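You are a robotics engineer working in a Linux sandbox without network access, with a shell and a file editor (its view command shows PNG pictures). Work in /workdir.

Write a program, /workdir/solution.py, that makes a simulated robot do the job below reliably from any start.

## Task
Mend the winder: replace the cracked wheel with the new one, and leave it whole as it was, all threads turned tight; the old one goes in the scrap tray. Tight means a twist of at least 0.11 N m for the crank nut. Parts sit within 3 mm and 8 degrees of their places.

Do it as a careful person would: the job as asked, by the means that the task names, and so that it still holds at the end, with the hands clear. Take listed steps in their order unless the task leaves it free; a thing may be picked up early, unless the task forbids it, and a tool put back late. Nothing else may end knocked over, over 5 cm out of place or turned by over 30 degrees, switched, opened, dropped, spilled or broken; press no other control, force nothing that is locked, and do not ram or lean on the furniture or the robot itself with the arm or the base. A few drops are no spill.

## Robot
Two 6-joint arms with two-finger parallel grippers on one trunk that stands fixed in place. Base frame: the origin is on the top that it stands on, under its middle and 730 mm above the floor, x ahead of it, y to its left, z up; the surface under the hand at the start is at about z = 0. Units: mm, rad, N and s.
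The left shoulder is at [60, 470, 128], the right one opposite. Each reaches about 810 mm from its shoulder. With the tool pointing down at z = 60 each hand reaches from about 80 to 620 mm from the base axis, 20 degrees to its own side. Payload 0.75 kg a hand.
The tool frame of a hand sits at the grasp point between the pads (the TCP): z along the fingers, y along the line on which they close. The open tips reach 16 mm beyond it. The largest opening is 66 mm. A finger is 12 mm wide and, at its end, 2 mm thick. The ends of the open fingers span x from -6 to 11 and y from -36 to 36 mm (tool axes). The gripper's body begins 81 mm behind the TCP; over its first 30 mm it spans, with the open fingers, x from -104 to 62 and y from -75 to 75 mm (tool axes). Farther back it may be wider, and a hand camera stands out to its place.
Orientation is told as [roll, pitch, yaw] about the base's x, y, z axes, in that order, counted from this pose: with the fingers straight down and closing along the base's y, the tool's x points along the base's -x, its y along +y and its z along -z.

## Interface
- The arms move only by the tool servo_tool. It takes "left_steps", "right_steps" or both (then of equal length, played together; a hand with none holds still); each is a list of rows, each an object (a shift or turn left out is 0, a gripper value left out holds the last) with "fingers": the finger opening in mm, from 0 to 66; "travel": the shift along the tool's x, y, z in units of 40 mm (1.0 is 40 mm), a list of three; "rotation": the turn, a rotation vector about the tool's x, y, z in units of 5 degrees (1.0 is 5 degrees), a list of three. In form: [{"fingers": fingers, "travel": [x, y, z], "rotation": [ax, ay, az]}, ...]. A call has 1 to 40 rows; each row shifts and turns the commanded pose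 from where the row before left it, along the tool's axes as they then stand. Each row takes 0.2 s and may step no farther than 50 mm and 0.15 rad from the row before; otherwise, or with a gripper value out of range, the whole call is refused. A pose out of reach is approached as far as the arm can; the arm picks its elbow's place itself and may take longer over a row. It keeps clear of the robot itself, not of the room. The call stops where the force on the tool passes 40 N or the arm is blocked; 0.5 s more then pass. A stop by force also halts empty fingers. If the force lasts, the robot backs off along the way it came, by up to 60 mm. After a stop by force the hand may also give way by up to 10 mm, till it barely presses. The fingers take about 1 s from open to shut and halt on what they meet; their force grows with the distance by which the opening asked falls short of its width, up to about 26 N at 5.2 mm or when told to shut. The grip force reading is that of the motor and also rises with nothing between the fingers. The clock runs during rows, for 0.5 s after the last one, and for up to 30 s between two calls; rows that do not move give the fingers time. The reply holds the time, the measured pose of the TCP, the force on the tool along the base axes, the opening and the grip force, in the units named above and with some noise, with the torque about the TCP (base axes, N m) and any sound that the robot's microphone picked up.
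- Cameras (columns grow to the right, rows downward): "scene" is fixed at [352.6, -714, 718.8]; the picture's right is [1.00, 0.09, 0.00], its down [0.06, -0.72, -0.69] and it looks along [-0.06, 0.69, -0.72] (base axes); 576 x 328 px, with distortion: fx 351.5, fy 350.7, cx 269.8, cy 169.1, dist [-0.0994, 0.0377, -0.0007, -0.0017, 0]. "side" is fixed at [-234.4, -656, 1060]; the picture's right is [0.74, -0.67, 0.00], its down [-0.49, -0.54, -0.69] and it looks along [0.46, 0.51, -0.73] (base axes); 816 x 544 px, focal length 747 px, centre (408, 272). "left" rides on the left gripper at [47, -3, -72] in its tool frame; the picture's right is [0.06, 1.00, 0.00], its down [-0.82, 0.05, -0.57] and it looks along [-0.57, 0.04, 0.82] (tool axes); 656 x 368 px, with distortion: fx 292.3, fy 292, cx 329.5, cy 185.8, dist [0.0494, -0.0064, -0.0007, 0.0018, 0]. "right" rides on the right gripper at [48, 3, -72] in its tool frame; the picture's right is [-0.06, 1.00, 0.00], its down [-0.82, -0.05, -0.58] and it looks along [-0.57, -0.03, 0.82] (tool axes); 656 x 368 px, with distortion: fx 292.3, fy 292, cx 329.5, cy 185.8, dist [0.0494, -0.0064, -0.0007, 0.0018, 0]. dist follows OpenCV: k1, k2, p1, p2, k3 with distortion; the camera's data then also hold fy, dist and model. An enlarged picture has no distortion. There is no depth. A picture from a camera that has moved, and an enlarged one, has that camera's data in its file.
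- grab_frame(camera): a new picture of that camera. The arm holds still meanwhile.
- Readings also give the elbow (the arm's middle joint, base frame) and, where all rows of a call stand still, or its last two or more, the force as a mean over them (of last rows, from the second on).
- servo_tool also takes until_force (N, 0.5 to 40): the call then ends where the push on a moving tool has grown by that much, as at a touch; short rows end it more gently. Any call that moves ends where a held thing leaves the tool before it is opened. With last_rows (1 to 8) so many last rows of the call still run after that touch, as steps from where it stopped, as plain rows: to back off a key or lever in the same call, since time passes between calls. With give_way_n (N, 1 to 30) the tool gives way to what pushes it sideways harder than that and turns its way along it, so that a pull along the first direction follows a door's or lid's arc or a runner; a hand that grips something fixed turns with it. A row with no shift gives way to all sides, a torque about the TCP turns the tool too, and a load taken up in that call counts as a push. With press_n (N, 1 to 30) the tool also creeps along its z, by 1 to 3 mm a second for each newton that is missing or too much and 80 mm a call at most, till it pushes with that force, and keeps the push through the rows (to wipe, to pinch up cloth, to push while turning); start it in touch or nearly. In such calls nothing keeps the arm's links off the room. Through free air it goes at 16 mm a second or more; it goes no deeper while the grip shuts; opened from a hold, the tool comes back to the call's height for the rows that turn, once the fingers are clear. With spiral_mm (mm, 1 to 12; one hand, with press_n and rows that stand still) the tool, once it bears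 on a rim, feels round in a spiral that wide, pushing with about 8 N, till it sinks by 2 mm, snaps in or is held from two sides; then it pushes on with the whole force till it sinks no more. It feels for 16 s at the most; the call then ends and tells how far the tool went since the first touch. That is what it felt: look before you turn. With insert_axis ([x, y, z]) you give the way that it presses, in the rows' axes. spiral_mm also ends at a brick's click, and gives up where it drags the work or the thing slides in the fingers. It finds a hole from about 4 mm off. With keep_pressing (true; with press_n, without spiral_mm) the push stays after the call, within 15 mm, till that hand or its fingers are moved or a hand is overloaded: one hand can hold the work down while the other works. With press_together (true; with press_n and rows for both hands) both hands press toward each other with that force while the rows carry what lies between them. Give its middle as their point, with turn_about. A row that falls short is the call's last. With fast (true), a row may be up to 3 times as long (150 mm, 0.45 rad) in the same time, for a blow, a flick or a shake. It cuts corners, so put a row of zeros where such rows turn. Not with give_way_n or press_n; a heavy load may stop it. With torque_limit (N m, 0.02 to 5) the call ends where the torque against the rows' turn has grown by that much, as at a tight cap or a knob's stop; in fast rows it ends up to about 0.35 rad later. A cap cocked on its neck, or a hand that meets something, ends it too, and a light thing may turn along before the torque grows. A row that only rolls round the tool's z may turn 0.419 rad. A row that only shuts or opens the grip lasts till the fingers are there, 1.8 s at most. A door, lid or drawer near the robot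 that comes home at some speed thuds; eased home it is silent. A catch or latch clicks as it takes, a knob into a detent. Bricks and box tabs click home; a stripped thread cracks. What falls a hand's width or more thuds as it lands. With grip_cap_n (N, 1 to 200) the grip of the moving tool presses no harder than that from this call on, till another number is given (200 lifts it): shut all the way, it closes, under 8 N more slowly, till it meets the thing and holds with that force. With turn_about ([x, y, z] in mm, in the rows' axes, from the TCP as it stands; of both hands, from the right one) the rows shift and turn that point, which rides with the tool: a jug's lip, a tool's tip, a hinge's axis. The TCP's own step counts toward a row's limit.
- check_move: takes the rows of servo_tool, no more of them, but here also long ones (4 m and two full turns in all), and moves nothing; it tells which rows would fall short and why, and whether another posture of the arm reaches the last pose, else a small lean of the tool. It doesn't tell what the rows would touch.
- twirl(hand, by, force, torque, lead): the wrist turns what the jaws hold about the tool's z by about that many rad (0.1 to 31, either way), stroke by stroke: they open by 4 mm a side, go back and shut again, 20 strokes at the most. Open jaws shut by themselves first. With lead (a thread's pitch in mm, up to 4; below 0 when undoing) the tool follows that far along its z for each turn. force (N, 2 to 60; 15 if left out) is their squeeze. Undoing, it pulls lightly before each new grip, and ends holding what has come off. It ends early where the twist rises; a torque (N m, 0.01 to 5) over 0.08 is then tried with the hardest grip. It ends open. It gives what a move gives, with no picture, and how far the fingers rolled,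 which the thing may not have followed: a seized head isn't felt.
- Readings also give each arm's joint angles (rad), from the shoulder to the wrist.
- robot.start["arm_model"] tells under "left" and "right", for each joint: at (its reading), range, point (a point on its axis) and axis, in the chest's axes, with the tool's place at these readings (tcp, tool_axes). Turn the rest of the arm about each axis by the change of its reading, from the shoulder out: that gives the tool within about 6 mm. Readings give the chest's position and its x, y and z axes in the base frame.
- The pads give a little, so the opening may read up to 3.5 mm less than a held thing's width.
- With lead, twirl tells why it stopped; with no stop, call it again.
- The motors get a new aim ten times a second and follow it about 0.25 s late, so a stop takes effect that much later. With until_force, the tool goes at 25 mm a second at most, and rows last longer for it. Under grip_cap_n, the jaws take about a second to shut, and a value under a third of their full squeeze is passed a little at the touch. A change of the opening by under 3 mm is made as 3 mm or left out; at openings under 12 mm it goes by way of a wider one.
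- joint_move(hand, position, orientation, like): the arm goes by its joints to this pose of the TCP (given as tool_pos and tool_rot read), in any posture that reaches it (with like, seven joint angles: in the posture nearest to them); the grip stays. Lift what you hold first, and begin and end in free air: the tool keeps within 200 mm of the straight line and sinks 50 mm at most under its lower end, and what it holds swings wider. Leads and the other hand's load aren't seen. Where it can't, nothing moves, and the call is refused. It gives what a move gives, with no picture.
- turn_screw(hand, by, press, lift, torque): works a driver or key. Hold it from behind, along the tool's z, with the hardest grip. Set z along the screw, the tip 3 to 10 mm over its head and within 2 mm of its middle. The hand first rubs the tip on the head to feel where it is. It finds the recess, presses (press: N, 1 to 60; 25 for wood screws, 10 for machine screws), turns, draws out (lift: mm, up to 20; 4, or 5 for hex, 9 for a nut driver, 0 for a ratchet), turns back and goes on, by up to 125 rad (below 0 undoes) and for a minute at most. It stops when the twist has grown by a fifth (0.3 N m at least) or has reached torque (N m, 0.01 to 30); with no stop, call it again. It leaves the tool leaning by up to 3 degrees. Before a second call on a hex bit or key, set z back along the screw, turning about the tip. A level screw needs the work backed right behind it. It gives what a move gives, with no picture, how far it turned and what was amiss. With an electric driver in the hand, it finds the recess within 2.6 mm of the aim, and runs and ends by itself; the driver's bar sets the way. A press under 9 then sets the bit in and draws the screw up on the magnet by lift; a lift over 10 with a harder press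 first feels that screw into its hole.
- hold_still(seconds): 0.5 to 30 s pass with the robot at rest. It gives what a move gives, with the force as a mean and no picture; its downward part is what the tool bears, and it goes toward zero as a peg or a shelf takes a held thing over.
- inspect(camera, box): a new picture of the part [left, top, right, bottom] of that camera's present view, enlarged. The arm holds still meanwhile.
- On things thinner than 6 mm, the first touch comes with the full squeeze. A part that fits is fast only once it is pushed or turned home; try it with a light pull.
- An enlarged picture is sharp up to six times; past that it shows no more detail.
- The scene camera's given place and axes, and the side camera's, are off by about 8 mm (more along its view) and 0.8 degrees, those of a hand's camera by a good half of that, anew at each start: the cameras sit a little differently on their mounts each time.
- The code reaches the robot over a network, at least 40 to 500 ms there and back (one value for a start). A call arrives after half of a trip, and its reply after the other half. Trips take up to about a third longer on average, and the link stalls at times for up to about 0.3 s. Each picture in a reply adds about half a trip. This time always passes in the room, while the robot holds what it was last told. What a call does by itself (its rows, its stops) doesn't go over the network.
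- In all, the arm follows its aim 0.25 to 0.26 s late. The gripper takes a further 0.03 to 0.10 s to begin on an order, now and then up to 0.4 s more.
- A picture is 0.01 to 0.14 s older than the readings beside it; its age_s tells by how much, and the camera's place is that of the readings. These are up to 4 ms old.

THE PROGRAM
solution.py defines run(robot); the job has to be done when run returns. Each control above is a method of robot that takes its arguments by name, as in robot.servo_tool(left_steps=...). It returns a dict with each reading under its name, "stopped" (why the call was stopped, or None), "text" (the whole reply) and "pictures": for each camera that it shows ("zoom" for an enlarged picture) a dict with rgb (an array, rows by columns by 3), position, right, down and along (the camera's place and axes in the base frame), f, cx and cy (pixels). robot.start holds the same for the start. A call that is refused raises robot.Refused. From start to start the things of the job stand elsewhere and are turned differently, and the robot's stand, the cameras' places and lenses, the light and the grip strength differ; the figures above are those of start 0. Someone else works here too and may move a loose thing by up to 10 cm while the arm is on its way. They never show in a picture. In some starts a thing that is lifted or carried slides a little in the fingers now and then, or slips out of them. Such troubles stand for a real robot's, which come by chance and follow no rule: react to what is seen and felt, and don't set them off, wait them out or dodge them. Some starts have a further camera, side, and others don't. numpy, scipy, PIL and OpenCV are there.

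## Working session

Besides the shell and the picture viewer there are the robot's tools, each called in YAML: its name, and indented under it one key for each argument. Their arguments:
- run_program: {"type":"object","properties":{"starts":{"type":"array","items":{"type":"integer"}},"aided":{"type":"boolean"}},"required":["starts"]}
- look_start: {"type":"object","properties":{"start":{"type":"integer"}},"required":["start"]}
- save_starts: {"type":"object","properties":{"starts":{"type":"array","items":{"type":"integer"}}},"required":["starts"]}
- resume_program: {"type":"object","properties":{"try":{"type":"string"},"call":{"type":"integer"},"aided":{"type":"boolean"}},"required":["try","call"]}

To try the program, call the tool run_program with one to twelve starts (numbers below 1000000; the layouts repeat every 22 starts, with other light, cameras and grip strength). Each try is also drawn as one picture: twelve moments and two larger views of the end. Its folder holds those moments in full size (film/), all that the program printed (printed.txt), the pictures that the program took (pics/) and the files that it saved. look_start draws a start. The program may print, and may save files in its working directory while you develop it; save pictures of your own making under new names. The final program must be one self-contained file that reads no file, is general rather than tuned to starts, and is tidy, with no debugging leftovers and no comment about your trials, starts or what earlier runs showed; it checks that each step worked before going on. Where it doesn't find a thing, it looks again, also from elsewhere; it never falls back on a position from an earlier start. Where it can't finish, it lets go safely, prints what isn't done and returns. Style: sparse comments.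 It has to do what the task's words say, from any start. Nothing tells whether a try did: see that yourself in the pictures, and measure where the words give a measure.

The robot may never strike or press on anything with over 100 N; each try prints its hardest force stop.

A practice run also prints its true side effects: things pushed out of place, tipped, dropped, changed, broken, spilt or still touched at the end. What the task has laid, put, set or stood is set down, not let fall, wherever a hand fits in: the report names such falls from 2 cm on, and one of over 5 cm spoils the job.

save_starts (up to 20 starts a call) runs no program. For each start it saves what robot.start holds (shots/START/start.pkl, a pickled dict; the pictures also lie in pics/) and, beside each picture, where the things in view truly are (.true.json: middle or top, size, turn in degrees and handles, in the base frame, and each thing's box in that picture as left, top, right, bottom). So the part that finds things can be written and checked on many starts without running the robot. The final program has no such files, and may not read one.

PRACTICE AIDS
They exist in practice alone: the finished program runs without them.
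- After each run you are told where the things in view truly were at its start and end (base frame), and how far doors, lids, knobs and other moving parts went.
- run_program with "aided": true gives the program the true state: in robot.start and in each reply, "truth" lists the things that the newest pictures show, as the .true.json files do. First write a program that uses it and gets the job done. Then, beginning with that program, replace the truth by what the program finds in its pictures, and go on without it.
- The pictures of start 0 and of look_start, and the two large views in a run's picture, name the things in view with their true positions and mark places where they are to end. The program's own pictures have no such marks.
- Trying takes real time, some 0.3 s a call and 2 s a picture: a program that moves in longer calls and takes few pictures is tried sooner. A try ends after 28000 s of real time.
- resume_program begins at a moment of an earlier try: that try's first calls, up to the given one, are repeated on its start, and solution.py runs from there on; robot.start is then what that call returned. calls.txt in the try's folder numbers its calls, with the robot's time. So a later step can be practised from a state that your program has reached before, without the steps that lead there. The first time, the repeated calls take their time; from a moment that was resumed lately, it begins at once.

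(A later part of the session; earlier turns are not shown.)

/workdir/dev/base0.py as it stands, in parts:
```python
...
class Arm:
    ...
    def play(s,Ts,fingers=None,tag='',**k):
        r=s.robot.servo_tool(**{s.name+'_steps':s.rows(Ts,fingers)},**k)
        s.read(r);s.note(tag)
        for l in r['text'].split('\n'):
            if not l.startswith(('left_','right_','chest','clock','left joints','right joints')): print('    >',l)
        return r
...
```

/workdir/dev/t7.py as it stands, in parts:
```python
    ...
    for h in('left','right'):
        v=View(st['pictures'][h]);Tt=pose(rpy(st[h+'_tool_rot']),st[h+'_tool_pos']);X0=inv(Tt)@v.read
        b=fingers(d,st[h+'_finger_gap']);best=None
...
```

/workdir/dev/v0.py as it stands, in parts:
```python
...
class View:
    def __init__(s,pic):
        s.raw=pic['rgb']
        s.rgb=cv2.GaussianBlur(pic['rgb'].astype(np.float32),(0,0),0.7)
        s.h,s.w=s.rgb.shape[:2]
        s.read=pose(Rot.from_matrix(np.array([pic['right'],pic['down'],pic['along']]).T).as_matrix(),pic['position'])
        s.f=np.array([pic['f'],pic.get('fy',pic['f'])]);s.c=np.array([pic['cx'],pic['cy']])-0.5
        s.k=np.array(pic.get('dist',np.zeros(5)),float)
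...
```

```bash
mkdir -p /workdir/src; cd /workdir/src; cat > a_geo.py <<'E'
"""Replace the cracked wheel of the ball winder.

Every part is located by laying a 3-D model on the edges in a hand camera's picture.
Looks at the winder also calibrate the arms. Units: mm and rad; a pose is a 4 x 4 matrix.
"""
from dataclasses import dataclass

import cv2
import numpy as np
from scipy.spatial.transform import Rotation


class Trouble(Exception):
    """A step did not work."""


class Dropped(Trouble):
    """The held part has left the fingers."""


# ---------------------------------------------------------------- geometry

EYE = np.eye(4)
DOWN = np.diag([-1.0, 1.0, -1.0])


def turn(vector):
    return cv2.Rodrigues(np.asarray(vector, float))[0]


def axis_angle(R):
    return Rotation.from_matrix(R).as_rotvec()


def pose(p=(0, 0, 0), R=EYE[:3, :3]):
    T = np.eye(4)
    T[:3, :3], T[:3, 3] = R, p
    return T


def flat(x=0, y=0, z=0, yaw=0):
    return pose((x, y, z), turn([0, 0, yaw]))


def inv(T):
    return pose(-T[:3, :3].T @ T[:3, 3], T[:3, :3].T)


def apply(T, points):
    return np.asarray(points, float) @ T[:3, :3].T + T[:3, 3]


def twist(d):
    return pose(d[:3], turn(d[3:]))


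def between(A, B):
    D = inv(A) @ B
    return np.r_[D[:3, 3], axis_angle(D[:3, :3])]


def raised(T, height):
    return flat(z=height) @ T


def heading(T):
    return np.arctan2(T[1, 0] - T[0, 1], T[0, 0] + T[1, 1])


def tilt(T):
    return np.arccos(np.clip(abs(T[2, 2]), 0, 1))


def wrap(angle, period=2 * np.pi):
    return (angle + period / 2) % period - period / 2


def spread(xy, z, tip, yaw):
    return np.diag(np.square([xy, xy, z, tip, tip, yaw]))


def unit(v):
    return v / (np.linalg.norm(v, axis=-1, keepdims=True) + 1e-12)


E
cat > b_models.py <<'E'
# ---------------------------------------------------------------- models of the things

# A tone is log(R/G), log(B/G) and the log of the brightness relative to the table.
PALETTE = {
    "table": (0, 0, 0), "board": (-0.4, 0, -0.8), "plate": (0.4, -0.3, -0.7),
    "red": (0.9, -0.08, -0.8), "yellow": (0.14, -0.48, -0.2), "wood": (0.18, -0.33, -0.15),
    "brass": (0.25, -0.95, -0.4), "dark": (0, 0, -1.3), "white": (0, 0, 0.1),
    "drum": (0.04, -0.08, -0.2), "blue": (-0.35, 0.35, -0.8),
}
COLOUR = {name: i for i, name in enumerate(PALETTE)}
TONES = np.array(list(PALETTE.values()), np.float32)
FAR, NEAR = -1, 1


def ring(radius, count, x=0, y=0):
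    angle = (np.arange(count) + 0.5) * 2 * np.pi / count
    outward = np.c_[np.cos(angle), np.sin(angle)]
    return outward * radius + [x, y], outward


def rectangle(half_width, y0, y1, counts, margin):
    corners = np.array([[-half_width, y0], [half_width, y0], [half_width, y1], [-half_width, y1]], float)
    points, outward = [], []
    for i in range(4):
        a, b = corners[i], corners[(i + 1) % 4]
        t = unit(b - a)
        points.append(np.linspace(a + margin * t, b - margin * t, counts[i % 2]))
        outward.append(np.tile([t[1], -t[0]], (counts[i % 2], 1)))
    return np.vstack(points), np.vstack(outward)


def edge_rows(points, outward, tangent, inside, outside=None, side=0, weight=1.0):
    rows = np.zeros((len(points), 13))
    rows[:, :3], rows[:, 3:6], rows[:, 6:9] = points, outward, tangent
    rows[:, 9:] = COLOUR[inside], COLOUR.get(outside, -1), side, weight
    return rows


class Model:
    """Solids that tell what hides what, and the edges that are sought in pictures."""

    def __init__(self):
        self.solids, self.lines, self.rods = [], [], []

    def box(self, low, high, colour, at=EYE, is_round=False):
        low, high = np.array(low, float), np.array(high, float)
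        self.solids.append((at @ pose((low + high) / 2), (high - low) / 2, is_round, COLOUR[colour]))

    def cylinder(self, radius, z0, z1, colour, at=EYE):
        self.box([-radius, -radius, z0], [radius, radius, z1], colour, at, True)

    def outline(self, shape, z, inside, outside=None, side=0, weight=1.0, at=EYE):
        points, outward = shape
        outward = np.c_[outward, np.zeros(len(points))] @ at[:3, :3].T
        points = apply(at, np.c_[points, np.full(len(points), z)])
        self.lines.append(edge_rows(points, outward, np.cross(at[:3, 2], outward), inside, outside, side, weight))

    def rod(self, r0, r1, z0, z1, colour, count, at=EYE):
        self.rods.append((r0, r1, z0, z1, colour, count, at))

    def edges(self, eye):
        rows = list(self.lines)
        for r0, r1, z0, z1, colour, count, at in self.rods:
            x, y, z = apply(inv(at), eye)
            cosine = (r0 + (r1 - r0) * (z - z0) / (z1 - z0)) / (np.hypot(x, y) + 1e-9)
            for sign in (1, -1):
                angle = np.arctan2(y, x) + sign * np.arccos(np.clip(cosine, -1, 1))
                out = np.array([np.cos(angle), np.sin(angle), 0])
                a, b = apply(at, [out * r0 + [0, 0, z0], out * r1 + [0, 0, z1]])
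                rows.append(edge_rows(np.linspace(a, b, count), at[:3, :3] @ out, unit(b - a), colour,
                                      weight=float(abs(cosine) < 0.7)))
        return np.vstack(rows)


def board_model():
    m = Model()
    m.box([-110, -440, 0], [110, 340, 8], "board")
    return m


def winder_model(wheel=None):
    """The origin is on the table under the axle; the spindle stands toward -y."""
    m = Model()
    m.box([-65, -175, 12], [65, 75, 25], "plate")
    plate = rectangle(65, -175, 75, (26, 50), 4)
    m.outline(plate, 25, "plate", side=FAR)
    m.outline(plate, 13.8, "plate", side=NEAR, weight=0.3)
    for x in (-53.1, 53.1):
        for y in (-163, 63.1):
            m.outline(ring(3.85, 12, x, y), 27.2, "white", "plate")
    drum = pose((0, -91.6, 0))
    m.cylinder(36, 26, 44.4, "drum", drum)
    m.cylinder(15, 44, 76, "drum", drum)
    m.outline(ring(36, 60), 44.4, "drum", side=FAR, at=drum)
    spindle = pose((0, -101.9, 81.2), turn([0.52, 0, 0]))
    m.cylinder(41.8, -3, 1, "red", spindle)
    m.cylinder(19, 0, 89, "red", spindle)
    m.outline(ring(41.8, 60), -1, "red", at=spindle)
    m.rod(20.7, 17.05, 11, 84, "red", 14, spindle)
    m.cylinder(3.5, 26, STUD_TOP, "drum")
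    if wheel:
        wheel_model(wheel, m, flat(z=WHEEL_SEAT))
    return m


def wheel_model(colour, m=None, at=EYE):
    m = m or Model()
    m.cylinder(55, 0.5, 10.5, "dark", at)
    m.cylinder(51.1, 0, 12, colour, at)
    m.cylinder(20, 12, 28, colour, at)
    m.cylinder(10, 28, 38, colour, at)
    m.outline(ring(51.1, 96), 12, colour, "dark", at=at)
    m.outline(ring(55, 64), 10.2, "dark", side=FAR, weight=0.3, at=at)
    if at is EYE:
        m.outline(ring(4.5, 24), 38, "dark", colour)
    return m


def crank_model():
    """The origin is under the middle of the square hole; the handle stands toward +y."""
    m = Model()
    m.box([-16, -17, 0], [16, 60, 10], "wood")
    bar = rectangle(16, -17, 60, (12, 26), 2)
    m.outline(bar, 9.5, "wood", side=FAR)
    m.outline(bar, 0.5, "wood", side=NEAR)
    handle = pose((0, 49.5, 0))
    m.cylinder(8.6, 10, 52, "plate", handle)
    m.rod(8.6, 8.6, 18, 42, "plate", 10, handle)
    return m


def nut_model():
    m = Model()
    m.cylinder(12.5, 0, 14, "brass")
    m.outline(ring(12.35, 56), 13.4, "brass", side=FAR)
    m.outline(ring(12.35, 56), 0.6, "brass", side=NEAR)
    m.rod(12.7, 12.7, 2, 12, "brass", 5)
    return m


def tray_model():
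    m = Model()
    m.box([-79, -79, 0], [79, 79, 29], "blue")
    m.outline(rectangle(80, -80, 80, (24, 24), 14), 29, "blue", side=FAR)
    m.outline(rectangle(78, -78, 78, (24, 24), 14), 1, "blue", side=NEAR, weight=0.3)
    return m


def finger_model(gap):
    m = Model()
    for sign in (1, -1):
        for a, b, outward, count in (((6.5, 0, 16), (-0.2, 0, 16), (0, -1, 0), 10),
                                     ((8.47, 2.28, 14.2), (13.85, 15.29, -14), (1, 0, 0), 20),
                                     ((-2.32, 0.15, 14.2), (-12.38, 2.89, -14), (0, -1, 0), 20)):
            a, b = (np.add([a, b], [0, gap / 2, 0])) * [1, sign, 1]
            m.lines.append(edge_rows(np.linspace(a, b, count), np.multiply(outward, [1, sign, 1]),
                                     unit(b - a), "dark", "table"))
    return m


FINGER_OUTLINE = np.array([(8.1, 0, 16), (8.1, 1.5, 16), (14.8, 17.6, -19), (15.5, 110, -19),
                           (-40, 110, -60), (-29, 7, -60), (-1.7, 0, 16)])
BOARD_TOP, WHEEL_SEAT, CRANK_SEAT, NUT_SEAT, STUD_TOP = 8, 30, 58.5, 69, 80


E
cat > c_vision.py <<'E'
# ---------------------------------------------------------------- vision

def tone(rgb):
    level = np.log(rgb + 8)
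    return np.stack([level[..., 0] - level[..., 1], level[..., 2] - level[..., 1], level.mean(-1)], -1)


class View:
    def __init__(self, picture):
        self.rgb = cv2.GaussianBlur(picture["rgb"].astype(np.float32), (0, 0), 0.7)
        self.size = np.array(self.rgb.shape[1::-1])
        axes = np.array([picture["right"], picture["down"], picture["along"]]).T
        self.told = pose(picture["position"], Rotation.from_matrix(axes).as_matrix())
        self.focal = np.array([picture["f"], picture.get("fy", picture["f"])])
        self.centre = np.array([picture["cx"], picture["cy"]]) - 0.5
        self.dist = np.array(picture.get("dist", np.zeros(5)), float)
        self.clear = np.ones(self.rgb.shape[:2], np.float32)
        self.tones = tone(cv2.GaussianBlur(self.rgb, (0, 0), 0.8))
        self.tones[..., 2] -= np.percentile(self.tones[..., 2], 92)

    def project(self, points):
        n = points[..., :2] / np.maximum(points[..., 2:], 1e-3)
        if self.dist.any():
            k1, k2, p1, p2 = self.dist[:4]
            x, y = n[..., 0], n[..., 1]
            r = np.minimum(x * x + y * y, 3)
            gain = 1 + k1 * r + k2 * r * r
            n = np.stack([x * gain + 2 * p1 * x * y + p2 * (r + 2 * x * x),
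                          y * gain + p1 * (r + 2 * y * y) + 2 * p2 * x * y], -1)
        return n * self.focal + self.centre

    def rays(self, pixels):
        rays = np.c_[(pixels - self.centre) / self.focal, np.ones(len(pixels))]
        for _ in range(5 if self.dist.any() else 0):
            rays[:, :2] += (pixels - self.project(rays)) / self.focal
        return rays

    def hide_fingers(self, mount, gap):
        cover = np.zeros(self.clear.shape, np.uint8)
        for sign in (1, -1):
            corners = apply(inv(mount), (FINGER_OUTLINE + [0, gap / 2, 0]) * [1, sign, 1])
            points = np.vstack([np.linspace(a, b, 8) for a, b in zip(corners, np.roll(corners, -1, 0))])
            cv2.fillPoly(cover, [np.clip(self.project(points), -9999, 9999).round().astype(np.int32)], 1)
        self.clear = 1 - cv2.dilate(cover, np.ones((11, 11))).astype(np.float32)

    def from_above(self, at, half_size, step):
        """The tones on the x-y plane of `at` (camera frame), and where that plane is seen."""
        line = np.arange(-round(half_size / step), round(half_size / step) + 1) * step
        points = apply(at, np.stack([*np.meshgrid(line, line), np.zeros((len(line),) * 2)], -1))
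        pixels = np.clip(self.project(points), -99, 9999)
        return sample(self.tones, pixels), sample(self.clear, pixels) * (points[..., 2] > 10), line


def sample(image, pixels):
    pixels = pixels.astype(np.float32)
    return cv2.remap(image, pixels[..., 0], pixels[..., 1], cv2.INTER_LINEAR)


def likeness(tones, colour):
    """How well the hue matches, from 0 to 1."""
    hue = np.array(PALETTE[colour][:2], np.float32)
    size = np.linalg.norm(hue)
    if size < 0.1:
        return np.exp(-np.square(tones[..., :2] / 0.16).sum(-1) / 2)
    along = tones[..., :2] @ hue / size
    across = tones[..., 0] * hue[1] / size - tones[..., 1] * hue[0] / size
    return np.clip(along / size * 3 - 1, 0, 1) * np.exp(-np.square(across / (0.06 + 0.16 * size)) / 2)


def cast(scene, rays):
    """Depth and colour of what each ray meets; a scene is a list of (model, pose in the camera)."""
    depth, colour = np.full(len(rays), np.inf), np.full(len(rays), COLOUR["table"])
    for model, T in scene:
        for at, half, is_round, paint in model.solids:
            M = inv(T @ at)
            eye, d = M[:3, 3], rays @ M[:3, :3].T
            d[np.abs(d) < 1e-9] = 1e-9
            a, b = (-half - eye) / d, (half - eye) / d
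            enter, leave = np.minimum(a, b).max(1), np.maximum(a, b).min(1)
            if is_round:
                A, B = np.square(d[:, :2]).sum(1), d[:, :2] @ eye[:2]
                root = np.sqrt(np.maximum(B * B - A * (eye[:2] @ eye[:2] - half[0] ** 2), 0))
                enter, leave = np.maximum(enter, (-B - root) / A), np.minimum(leave, (root - B) / A)
            hit = (enter < leave) & (enter > 0) & (enter < depth)
            depth[hit], colour[hit] = enter[hit], paint
    return depth, colour


def visible_edges(view, model, T, others):
    rows = model.edges(inv(T)[:3, 3])
    points, outward = apply(T, rows[:, :3]), rows[:, 3:6] @ T[:3, :3].T
    pixels = view.project(points)
    tangent = unit(view.project(points + 0.1 * rows[:, 6:9] @ T[:3, :3].T) - pixels)
    normal = tangent[:, ::-1] * [1, -1]
    normal *= np.sign(((view.project(points + 0.1 * outward) - pixels) * normal).sum(1))[:, None]
    keep = (points[:, 2] > 20) & (pixels > 5).all(1) & (pixels < view.size - 6).all(1)
    keep &= (rows[:, 11] * (outward * points).sum(1) <= 0) & (rows[:, 12] > 0)
    pixels = np.clip(pixels, 0, view.size)
    keep &= sample(view.clear, pixels[None])[0] > 0.5
    scene = [(model, T), *others]
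    inner_depth, _ = cast(scene, view.rays(pixels - 3 * normal))
    outer_depth, behind = cast(scene, view.rays(pixels + 3 * normal))
    keep &= np.minimum(inner_depth, outer_depth) > points[:, 2] * (1 - 12 / view.focal[0]) - 3
    step = TONES[np.where(rows[:, 10] < 0, behind, rows[:, 10]).astype(int)] - TONES[rows[:, 9].astype(int)]
    contrast = step * [1, 1, 0.12]
    strength = (contrast * step).sum(1)
    keep &= strength > 0.015
    return rows[keep], pixels[keep], normal[keep], contrast[keep] / strength[keep, None]


def seek_edges(view, pixels, normal, contrast, reach):
    """How far along each normal the expected step in tone lies, and whether there is one."""
    offsets = np.arange(-reach - 3, reach + 3.01, 0.5)
    line = pixels[:, None] + offsets[None, :, None] * normal[:, None]
    sideways = (normal[:, ::-1] * [1, -1])[:, None]
    profile = sum(sample(view.rgb, line + k * sideways) for k in (-1.2, 0, 1.2)) / 3
    level = (tone(profile) * contrast[:, None]).sum(-1)
    rise = (level[:, 9:-3] + level[:, 10:-2] - level[:, 2:-10] - level[:, 3:-9]) / 2
    offsets = offsets[6:-6]
    peak = np.zeros(rise.shape, bool)
    peak[:, 1:-1] = (rise[:, 1:-1] >= rise[:, :-2]) & (rise[:, 1:-1] >= rise[:, 2:])
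    score = peak * np.minimum(rise, 1) * (1 - 0.5 * (offsets / reach) ** 2)
    i, j = np.arange(len(pixels)), score.argmax(1)
    ramp = profile[i[:, None], j[:, None] + np.arange(13)]
    first = ramp[:, :2].mean(1, keepdims=True)
    change = ramp[:, -2:].mean(1, keepdims=True) - first
    part = np.clip(((ramp - first) * change).sum(-1) / (np.square(change).sum(-1) + 1e-6), 0, 1)
    return offsets[j] + np.clip((0.5 - part).sum(1) / 2, -1.5, 1.5), (score[i, j] > 0) & (rise[i, j] > 0.25)


@dataclass
class Fit:
    pose: np.ndarray
    cov: np.ndarray
    count: int = 0
    share: float = 0.0


def fit_edges(view, model, expected, cov, others=(), start=None, reach=12):
    """The model's pose in the camera that best suits both its edges and what was expected."""
    T = expected if start is None else start
    prior = np.linalg.inv(cov)
    nudges = [(twist(axis * h), h) for axis, h in zip(np.eye(6), [1e-2] * 3 + [1e-4] * 3)]
    for span in [r for r in (40, 28, 20, 12, 8, 5) if r <= reach] + [3.5, 3]:
        rows, pixels, normal, contrast = visible_edges(view, model, T, others)
        if len(rows) < 12:
            return Fit(expected, cov)
        offset, found = seek_edges(view, pixels, normal, contrast, span)
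        goal = pixels + offset[:, None] * normal

        def misses(at):
            return ((goal - view.project(apply(at, rows[:, :3]))) * normal).sum(1)

        for i in range(4):
            miss = misses(T)
            slope = np.stack([(miss - misses(T @ nudge)) / h for nudge, h in nudges], 1)
            scale = max(span / (2 + i), 0.8)
            weight = found * rows[:, 12] / (1 + (miss / scale) ** 2) ** 2 / (1.5 * scale) ** 2
            information = slope.T @ (slope * weight[:, None]) + prior
            T = T @ twist(np.linalg.solve(information, slope.T @ (weight * miss) - prior @ between(expected, T)))
    good = found & (np.abs(miss) < 1.3 + view.focal[0] / 1500)
    return Fit(T, np.linalg.inv(information), int(good.sum()), float(np.average(good, weights=rows[:, 12])))


def rough_turn(view, scene, span=0.16):
    """The turn of the camera that best lays the scene's colours on the picture."""
    grid = np.mgrid[-80:view.size[0] + 80:11.0, -80:view.size[1] + 80:11.0].reshape(2, -1).T
    rays = view.rays(grid)
    depth, colour = cast(scene, rays)
    rays, colour = rays[depth < np.inf], colour[depth < np.inf]
    maps = np.stack([likeness(view.tones, name) - 0.4 for name in PALETTE], -1) * view.clear[..., None]
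    maps[..., COLOUR["board"]] *= 0.4

    def score(vector):
        pixels = view.project(rays @ turn(vector).T).round().astype(int)
        seen = (pixels >= 0).all(1) & (pixels < view.size).all(1)
        return maps[pixels[seen, 1], pixels[seen, 0], colour[seen]].sum()

    best = np.zeros(3)
    for step, count in ((span / 4, 4), (span / 12, 2), (span / 36, 2)):
        steps = np.arange(-count, count + 1) * step
        best = max((best + [x, y, z] for x in steps for y in steps for z in steps[count - 2:count + 3]), key=score)
    return pose(R=turn(best))


def match_patterns(views, patterns, centre, half_size, yaws, step=2.5, count=3):
    """The best places (x, y, yaw) for flat patterns of tone, seen in (view, camera pose) pairs."""
    scores = 0
    for view, camera in views:
        for height, size, feature, shape in patterns:
            tones, seen, line = view.from_above(inv(camera) @ flat(*centre, height), half_size + size, step)
            image = (feature(tones) * seen).astype(np.float32)
            n = round(size / step)
            x, y = np.meshgrid(*[np.arange(-n, n + 1) * step] * 2)
            layers = []
            for yaw in yaws:
                kernel = shape(x * np.cos(yaw) + y * np.sin(yaw), y * np.cos(yaw) - x * np.sin(yaw)).astype(np.float32)
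                kernel /= np.where(kernel < 0, max(-kernel[kernel < 0].sum(), 1), kernel[kernel > 0].sum())
                layers.append(cv2.filter2D(image, -1, kernel))
            middle, m = len(line) // 2, int(half_size / step)
            scores = scores + np.array(layers)[:, middle - m:middle + m + 1, middle - m:middle + m + 1]
    line = np.arange(-m, m + 1) * step
    places = []
    for _ in range(count):
        k, i, j = np.unravel_index(scores.argmax(), scores.shape)
        places.append((scores[k, i, j], centre[0] + line[j], centre[1] + line[i], yaws[k]))
        scores[:, max(i - 8, 0):i + 9, max(j - 8, 0):j + 9] = -9
    return places


def disc(inner, outer, gap=3):
    return lambda x, y: 1.0 * (np.hypot(x, y) < inner) - (abs(np.hypot(x, y) - (inner + gap + outer) / 2)
                                                         < (outer - inner - gap) / 2)


def slab(half_width, y0, y1, border):
    def shape(x, y):
        beyond = np.maximum(abs(x) - half_width, np.maximum(y0 - y, y - y1))
        return 1.0 * (beyond < 0) - ((beyond > 3) & (beyond < border))
    return shape


def hue_of(*colours):
    return lambda tones: np.max([likeness(tones, colour) for colour in colours], 0)


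def boss_yaw(view, wheel):
    """How far the square boss is turned in the wheel's frame (camera pose), and how clear that is."""
    step = 0.15
    tones, seen, line = view.from_above(wheel @ flat(z=37.7), 14, step)
    image = cv2.GaussianBlur(tones[..., 2], (0, 0), 1.2)
    gx, gy = cv2.Scharr(image, -1, 1, 0) * seen, cv2.Scharr(image, -1, 0, 1) * seen
    yaws = np.radians(np.arange(0, 360))
    out = np.c_[np.cos(yaws), np.sin(yaws)]
    sides = []
    for half in np.arange(8, 10.1, 0.25):
        points = half * out[:, None] + np.linspace(-7, 7, 29)[None, :, None] * (out[:, ::-1] * [-1, 1])[:, None]
        pixels = (points - line[0]) / step
        sides.append(np.abs(np.median(sample(gx, pixels) * out[:, :1] + sample(gy, pixels) * out[:, 1:], 1)))
    score = np.sqrt(np.max(sides, 0)).reshape(4, 90).sum(0)
    score = score + np.roll(score, 1) + np.roll(score, -1)
    return wrap(yaws[score.argmax()], np.pi / 2), score.max() / (np.median(score) + 1e-9)


E
cat > d_arm.py <<'E'
# ---------------------------------------------------------------- arms

JOINTS = [0, 1, 3, 4, 5, 6]
TOOL_LENGTH = 200
EASY_REACH = 560
# Calibration of an arm: joint offsets, sag of the joints, shift of the base, pose of the camera's mount.
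CALIBRATION_SPREAD = np.r_[[0.015] * 3, [0.04] * 3, [0.008] * 6, [3.0] * 3, [0.3] * 3, [0.007] * 3]


def tool_pose(position, yaw, lean=(0, 0)):
    """The tool pointing down; `lean` is how far its back end tips toward x and y."""
    return pose(position, turn([-lean[1], lean[0], 0]) @ turn([0, 0, yaw]) @ DOWN)


class Arm:
    def __init__(self, robot, name):
        self.robot, self.name = robot, name
        start = robot.start
        model = start["arm_model"][name]
        chest = pose(start["chest position"], np.array(start["chest axes"]).T)
        self.home = np.array(model["at"])[JOINTS]
        self.limits = np.array(model["range"])[JOINTS]
        self.pivots = apply(chest, np.array(model["point"])[JOINTS])
        self.axes = unit(np.array(model["axis"])[JOINTS] @ chest[:3, :3].T)
        self.home_tool = chest @ pose(model["tcp"], Rotation.from_matrix(np.array(model["tool_axes"]).T).as_matrix())
        self.shoulder = self.pivots[1]
        self.side = np.sign(self.shoulder[1])
        self.calibration = np.zeros(len(CALIBRATION_SPREAD))
        # A joint trails its command by an offset, plus or minus its play.
        self.lag = np.array([[0, -0.016, -0.013, 0, 0, 0], [0.005, 0.0125, 0.0055, 0.0045, 0.005, 0.006]]).T
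        self.lag_cov = np.tile(np.diag([0.004, 0.0015]) ** 2, (6, 1, 1))
        self.mount = None
        self.holding = False
        self.read(start)
        self.lose_command()

    def chain(self, q):
        """The tool's pose as the robot would read it, and its Jacobian."""
        T, axes, pivots = EYE, [], []
        for axis, pivot, angle in zip(self.axes, self.pivots, q - self.home):
            axes.append(T[:3, :3] @ axis)
            pivots.append(apply(T, pivot))
            R = turn(axis * angle)
            T = T @ pose(pivot - R @ pivot, R)
        T = T @ self.home_tool
        return T, np.vstack([np.cross(axes, T[:3, 3] - np.array(pivots)).T, np.array(axes).T])

    def tool(self, q=None, calibration=None):
        """The tool's true pose."""
        q = self.q if q is None else q
        c = self.calibration if calibration is None else calibration
        return pose(c[12:15]) @ self.chain(q + c[:6] + c[6:12] * self.chain(q)[1][2] / 300)[0]

    def camera_mount(self, calibration=None):
        return twist((self.calibration if calibration is None else calibration)[15:]) @ self.mount

    def camera(self, calibration=None):
        return self.tool(calibration=calibration) @ self.camera_mount(calibration)

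    def solve(self, goal, q, forward):
        scale = np.r_[1, 1, 1, 200, 200, 200]
        for _ in range(40):
            T = forward(q)
            error = np.r_[goal[:3, 3] - T[:3, 3], axis_angle(goal[:3, :3] @ T[:3, :3].T)] * scale
            if np.abs(error).max() < 0.02:
                break
            slope = self.chain(q)[1] * scale[:, None]
            step = np.linalg.solve(slope.T @ slope + 4 * np.eye(6), slope.T @ error)
            q = np.clip(q + step * min(1, 0.3 / np.abs(step).max()), *self.limits.T)
        return q, np.abs(error).max()

    def read(self, reply):
        self.reply = reply
        told = pose(reply[self.name + "_tool_pos"],
                    Rotation.from_euler("xyz", reply[self.name + "_tool_rot"]).as_matrix() @ DOWN)
        self.told = told
        self.q = self.solve(told, np.array(reply[self.name + "_joint angles"])[JOINTS], lambda q: self.chain(q)[0])[0]
        self.gap = reply[self.name + "_finger_gap"]

    def lose_command(self):
        """After a call that moved by itself, the commanded pose can only be guessed."""
        self.command = self.chain(self.q + self.lag[:, 0])[0]
        self.lag_cov[:, 0, 0] += self.lag[:, 1] ** 2
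        self.in_step = False

    def regain_command(self):
        if self.in_step:
            return
        self.command = self.chain(self.q + self.lag[:, 0])[0]
        angles = Rotation.from_matrix(self.command[:3, :3] @ DOWN).as_euler("xyz")
        self.read(self.robot.joint_move(hand=self.name, position=self.command[:3, 3].tolist(),
                                        orientation=angles.tolist(), like=self.reply[self.name + "_joint angles"]))
        self.lag[:, 0] = [0, -0.016, -0.013, 0, 0, 0]
        self.lag_cov[:, 0, 0] = 0.004 ** 2
        self.in_step = True

    def servo(self, rows, **options):
        reply = self.robot.servo_tool(**{self.name + "_steps": rows}, **options)
        self.read(reply)
        cut_short = bool(reply["stopped"]) or "out of reach" in reply["text"]
        if cut_short or options:
            self.lose_command()
        if self.holding and self.gap < self.holding - 8:
            self.holding = False
            raise Dropped("a part slipped out of the fingers")
        return not cut_short

    def follow(self, path, learn=True):
        """Take the joints along the path, leading each one by its lag."""
        rows, mark, way = [], self.q.copy(), np.zeros(6)
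        for q in path:
            moved = np.abs(q - mark) > 0.0012
            way[moved], mark[moved] = np.sign(q - mark)[moved], q[moved]
            target = self.chain(q + self.lag[:, 0] + way * self.lag[:, 1])[0]
            step = between(self.command, target)
            rows.append({"travel": (step[:3] / 40).tolist(), "rotation": (np.degrees(step[3:]) / 5).tolist()})
            self.command = target
        rows.append({})
        before = self.q
        for i in range(0, len(rows), 40):
            if not self.servo(rows[i:i + 40]):
                return False
        self.lag_cov[:, 0, 0] += 0.0007 ** 2 + (0.004 * np.linalg.norm((self.q - before)[:3])) ** 2
        for j in np.nonzero(learn * (way * (self.q - before) > 0.002))[0]:
            h = np.array([1, way[j]])
            gain = self.lag_cov[j] @ h / (h @ self.lag_cov[j] @ h + 0.003 ** 2)
            self.lag[j] += gain * np.clip(path[-1][j] - self.q[j], -0.015, 0.015)
            self.lag_cov[j] -= np.outer(gain, h @ self.lag_cov[j])
        return True

    def unpack(self, T):
        """Position, yaw and lean, with the yaw in the range that this wrist covers."""
        back = -T[:3, 2]
        lean = unit(back[:2]) * np.arccos(np.clip(back[2], -1, 1))
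        yaw = heading(pose(R=turn([lean[1], -lean[0], 0]) @ T[:3, :3] @ DOWN))
        middle = np.arctan2(*(T[1::-1, 3] - self.shoulder[1::-1]))
        return np.r_[T[:3, 3], middle + wrap(yaw - middle), lean]

    def path(self, goals, pace):
        q, here, path = self.q, self.unpack(self.tool()), []
        for goal in goals:
            there = self.unpack(goal)
            change = there - here
            count = int(max(np.linalg.norm(change[:3]) / pace, np.linalg.norm(change[3:]) / 0.11)) + 1
            for point in np.linspace(here, there, count + 1)[1:]:
                q, error = self.solve(tool_pose(point[:3], point[3], point[4:]), q, self.tool)
                if error > 3:
                    raise Trouble(f"the {self.name} hand cannot reach {point[:3].round()}")
                path.append(q)
            here = there
        return path

    def glide(self, *goals, pace=20, learn=True):
        return self.follow(self.path(goals, pace), learn)

    def settle(self, goal, across=0.8, upright=1.5, point=(0, 0, 16), tries=7, pace=8):
        """Move until a point of the tool is within these distances of where the goal puts it."""
        for _ in range(tries):
            error = apply(goal, point) - apply(self.tool(), point)
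            if (np.hypot(*error[:2]) < across and abs(error[2]) < upright
                    and np.linalg.norm(between(self.tool(), goal)[3:]) < 0.03):
                return True
            self.glide(goal, pace=pace)
        return False

    def eased(self, T):
        """The pose, leaned toward the shoulder as far as is needed to reach it with a bent elbow."""
        point = self.unpack(T)
        toward = unit(self.shoulder[:2] - point[:2])
        while self.stretch(T) > EASY_REACH + 15 and np.linalg.norm(point[4:]) < 0.9:
            point[4:] += 0.02 * toward
            T = tool_pose(point[:3], point[3], point[4:])
        return T

    def stretch(self, T):
        return np.linalg.norm(apply(T, [0, 0, -TOOL_LENGTH]) - self.shoulder)

    def fingers(self, opening):
        self.holding = False
        self.servo([{"fingers": float(opening)}, {}])

    def picture(self, box=None):
        if box is None:
            reply = self.robot.grab_frame(camera=self.name)
        else:
            reply = self.robot.inspect(camera=self.name, box=[int(v) for v in box])
        if self.name + "_tool_pos" in reply:
            self.read(reply)
        view = View(reply["pictures"][self.name if box is None else "zoom"])
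        if self.mount is not None:
            view.hide_fingers(self.camera_mount(), self.gap)
        return view

    def find_mount(self, view):
        """Measure where the camera sits on the hand by the outline of the fingers."""
        expected = inv(view.told) @ self.told
        fits = [fit_edges(view, finger_model(self.gap), expected, spread(6, 6, 0.003, 0.003),
                          start=expected @ flat(x, y), reach=20) for x in (-5, 0, 5) for y in (-4, 0, 4)]
        best = max(fits, key=lambda fit: fit.count)
        if best.share > 0.45:
            self.mount = inv(best.pose)
        return self.mount is not None


E
cat > ../dev/wrap.py <<'E'


# ---------------------------------------------------------------- development wrapper
import pickle, os, time, traceback
np.set_printoptions(precision=2, suppress=True, linewidth=200)
class Rec:
    def __init__(s, robot): s.r=robot; s.start=robot.start; s.Refused=robot.Refused; s.log=[]; s.n=0; s.clock=0
    def __getattr__(s, name):
        def call(**k):
            r=getattr(s.r,name)(**k); s.n+=1; s.clock=r.get('clock',s.clock)
            keep=dict(r)
            if 'pictures' in r: keep['pictures']={c:dict(p,rgb=cv2.imencode('.png',p['rgb'])[1]) for c,p in r['pictures'].items()}
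            s.log.append((name,k,keep))
            extra=[l for l in r['text'].split('\n') if not l.startswith(('left_','right_','chest','clock','left joints','right joints','truth')) and 'times; it has' not in l and l.strip()]
            if extra or r.get('stopped'): print(f'   [{s.n}] {name} >',r.get('stopped'),' | '.join(extra)[:400])
            return r
        return call
REC=None
def say(*a): print(f'[{REC.n} {REC.clock:.0f}s]',*a)
def p6(T): return f'{T[:3,3].round(1)} yaw {np.degrees(heading(T)):.1f} tip {np.degrees(T[:2,2]).round(1)}'
_fit=fit_edges; FITS=[]
def fit_edges(view,model,expected,cov,others=(),start=None,reach=12):
    f=_fit(view,model,expected,cov,others,start,reach)
    FITS.append((REC.n,view,model,f,others,expected)); del FITS[:-12]
    return f
def overlay(view,model,T,others,sc=1.5):
    im=cv2.resize(view.rgb[...,::-1].astype(np.uint8),None,fx=sc,fy=sc,interpolation=cv2.INTER_CUBIC)
    rows,px,n,c=visible_edges(view,model,T,others)
    if len(rows):
        off,ok=seek_edges(view,px,n,c,3)
        P=lambda x:tuple((((x+.5)*sc-.5)*16).round().astype(int).tolist())
        for u,m,o,k in zip(px,n,off,ok):
            t=m[::-1]*[1.5,-1.5]
            cv2.line(im,P(u-t),P(u+t),(0,255,0) if k and abs(o)<1.5 else (255,0,255) if k else (255,100,0),1,cv2.LINE_AA,4)
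    return im
def report(tag,f):
    for n,view,model,g,others,exp in FITS[::-1]:
        if g is f:
            d=between(exp,f.pose)
            say(f'see {tag}: n {f.count} share {f.share:.2f} d {d[:3]} {np.degrees(d[3:])} sd {np.sqrt(np.diag(f.cov))[:3]} {np.degrees(np.sqrt(np.diag(f.cov))[3:])}')
            os.makedirs('ov',exist_ok=True); cv2.imwrite(f'ov/{n:03d}_{tag}.jpg',overlay(view,model,f.pose,others)); return
_run=run
def run(robot):
    global REC
    REC=Rec(robot)
    try: _run(REC)
    except Exception: traceback.print_exc(); print(traceback.format_exc())
    finally:
        st=dict(REC.start)
        pickle.dump((st,REC.log),open('rec.pkl','wb'))
E
cat > ../dev/t8.py <<'E'
exec(''.join(open('../src/'+f).read() for f in ('a_geo.py','b_models.py','c_vision.py','d_arm.py')))
import pickle,json,glob,time
WP=[(26,190,hue_of('plate','yellow','red','drum') if 0 else hue_of('plate','yellow','red'),slab(65,-175,75,35)),(42,80,hue_of('yellow','wood'),disc(50,75))]
for s in range(40):
    st=pickle.load(open(f'../shots/{s}/start.pkl','rb'))
    T={t['name']:t for t in json.load(open(f'../shots/{s}/pics/000_side.true.json'))['things'] if 'centre' in t}
    class Rb: start=st
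    V=[];t=time.time();ok=[]
    for c,p in st['pictures'].items():
        if c=='side': continue
        v=View(p);cam=v.told
        if c in('left','right'):
            a=Arm(Rb,c);ok.append(a.find_mount(v));v.hide_fingers(a.mount,a.gap);cam=a.camera()
        V.append((v,cam))
    pl=match_patterns(V,WP,(340,50),250,np.radians(np.arange(-180,180,10)),step=5)
    tr=T.get('cracked wheel',{'centre':[0,0,0]})['centre']
    print(s,ok,np.round([pl[0][0],pl[0][1]-tr[0],pl[0][2]-tr[1],np.degrees(pl[0][3])],2),round(pl[2][0],2),round(time.time()-t,1))
E
cd ../dev; python3 t8.py
```

```text
0 [True, True] [ 3.43 -7.    5.    0.  ] 1.54 1.1
1 [True, True] [ 1.84 -2.    0.    0.  ] 1.0 1.0
2 [True, True] [ 3.1 -2.  15.   0. ] 1.63 1.0
3 [True, True] [ 3.77 -2.    5.    0.  ] 1.88 1.1
4 [True, True] [ 3.33 -2.    0.    0.  ] 1.8 1.0
5 [True, True] [ 3.47 -2.   15.    0.  ] 1.84 1.1
6 [True, True] [ 3.24  3.   -5.    0.  ] 1.76 1.1
7 [True, True] [ 3.08  8.   10.    0.  ] 1.5 1.0
8 [True, True] [ 2.5  8.  20.   0. ] 1.47 1.0
9 [True, True] [  2.63 -12.     5.    10.  ] 1.69 0.9
10 [True, True] [ 3.07 -2.    0.    0.  ] 1.65 0.9
11 [True, True] [ 3.42 13.   25.    0.  ] 1.84 0.9
12 [True, True] [  3.36 -22.   -15.     0.  ] 1.49 0.9
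13 [True, True] [  1.87 -27.    10.     0.  ] 1.21 0.9
14 [True, True] [ 3. -2. -5.  0.] 1.56 0.9
15 [True, True] [ 2.76 -7.   -5.   10.  ] 1.93 1.0
16 [True, True] [ 2.95  8.   -5.    0.  ] 1.63 0.9
17 [True, True] [ 2.88 18.   10.    0.  ] 1.7 0.9
18 [True, True] [ 3.29 -2.    0.    0.  ] 1.64 0.9
19 [True, True] [ 1.96  3.   15.    0.  ] 1.29 0.9
20 [True, True] [2.75 3.   0.   0.  ] 1.7 1.0Traceback (most recent call last):
  File "/workdir/dev/t8.py", line 13, in <module>
    a=Arm(Rb,c);ok.append(a.find_mount(v));v.hide_fingers(a.mount,a.gap);cam=a.camera()
                                           ~~~~~~~~~~~~~~^^^^^^^^^^^^^^^
  File "<string>", line 291, in hide_fingers
  File "<string>", line 46, in inv
TypeError: 'NoneType' object is not subscriptable
```

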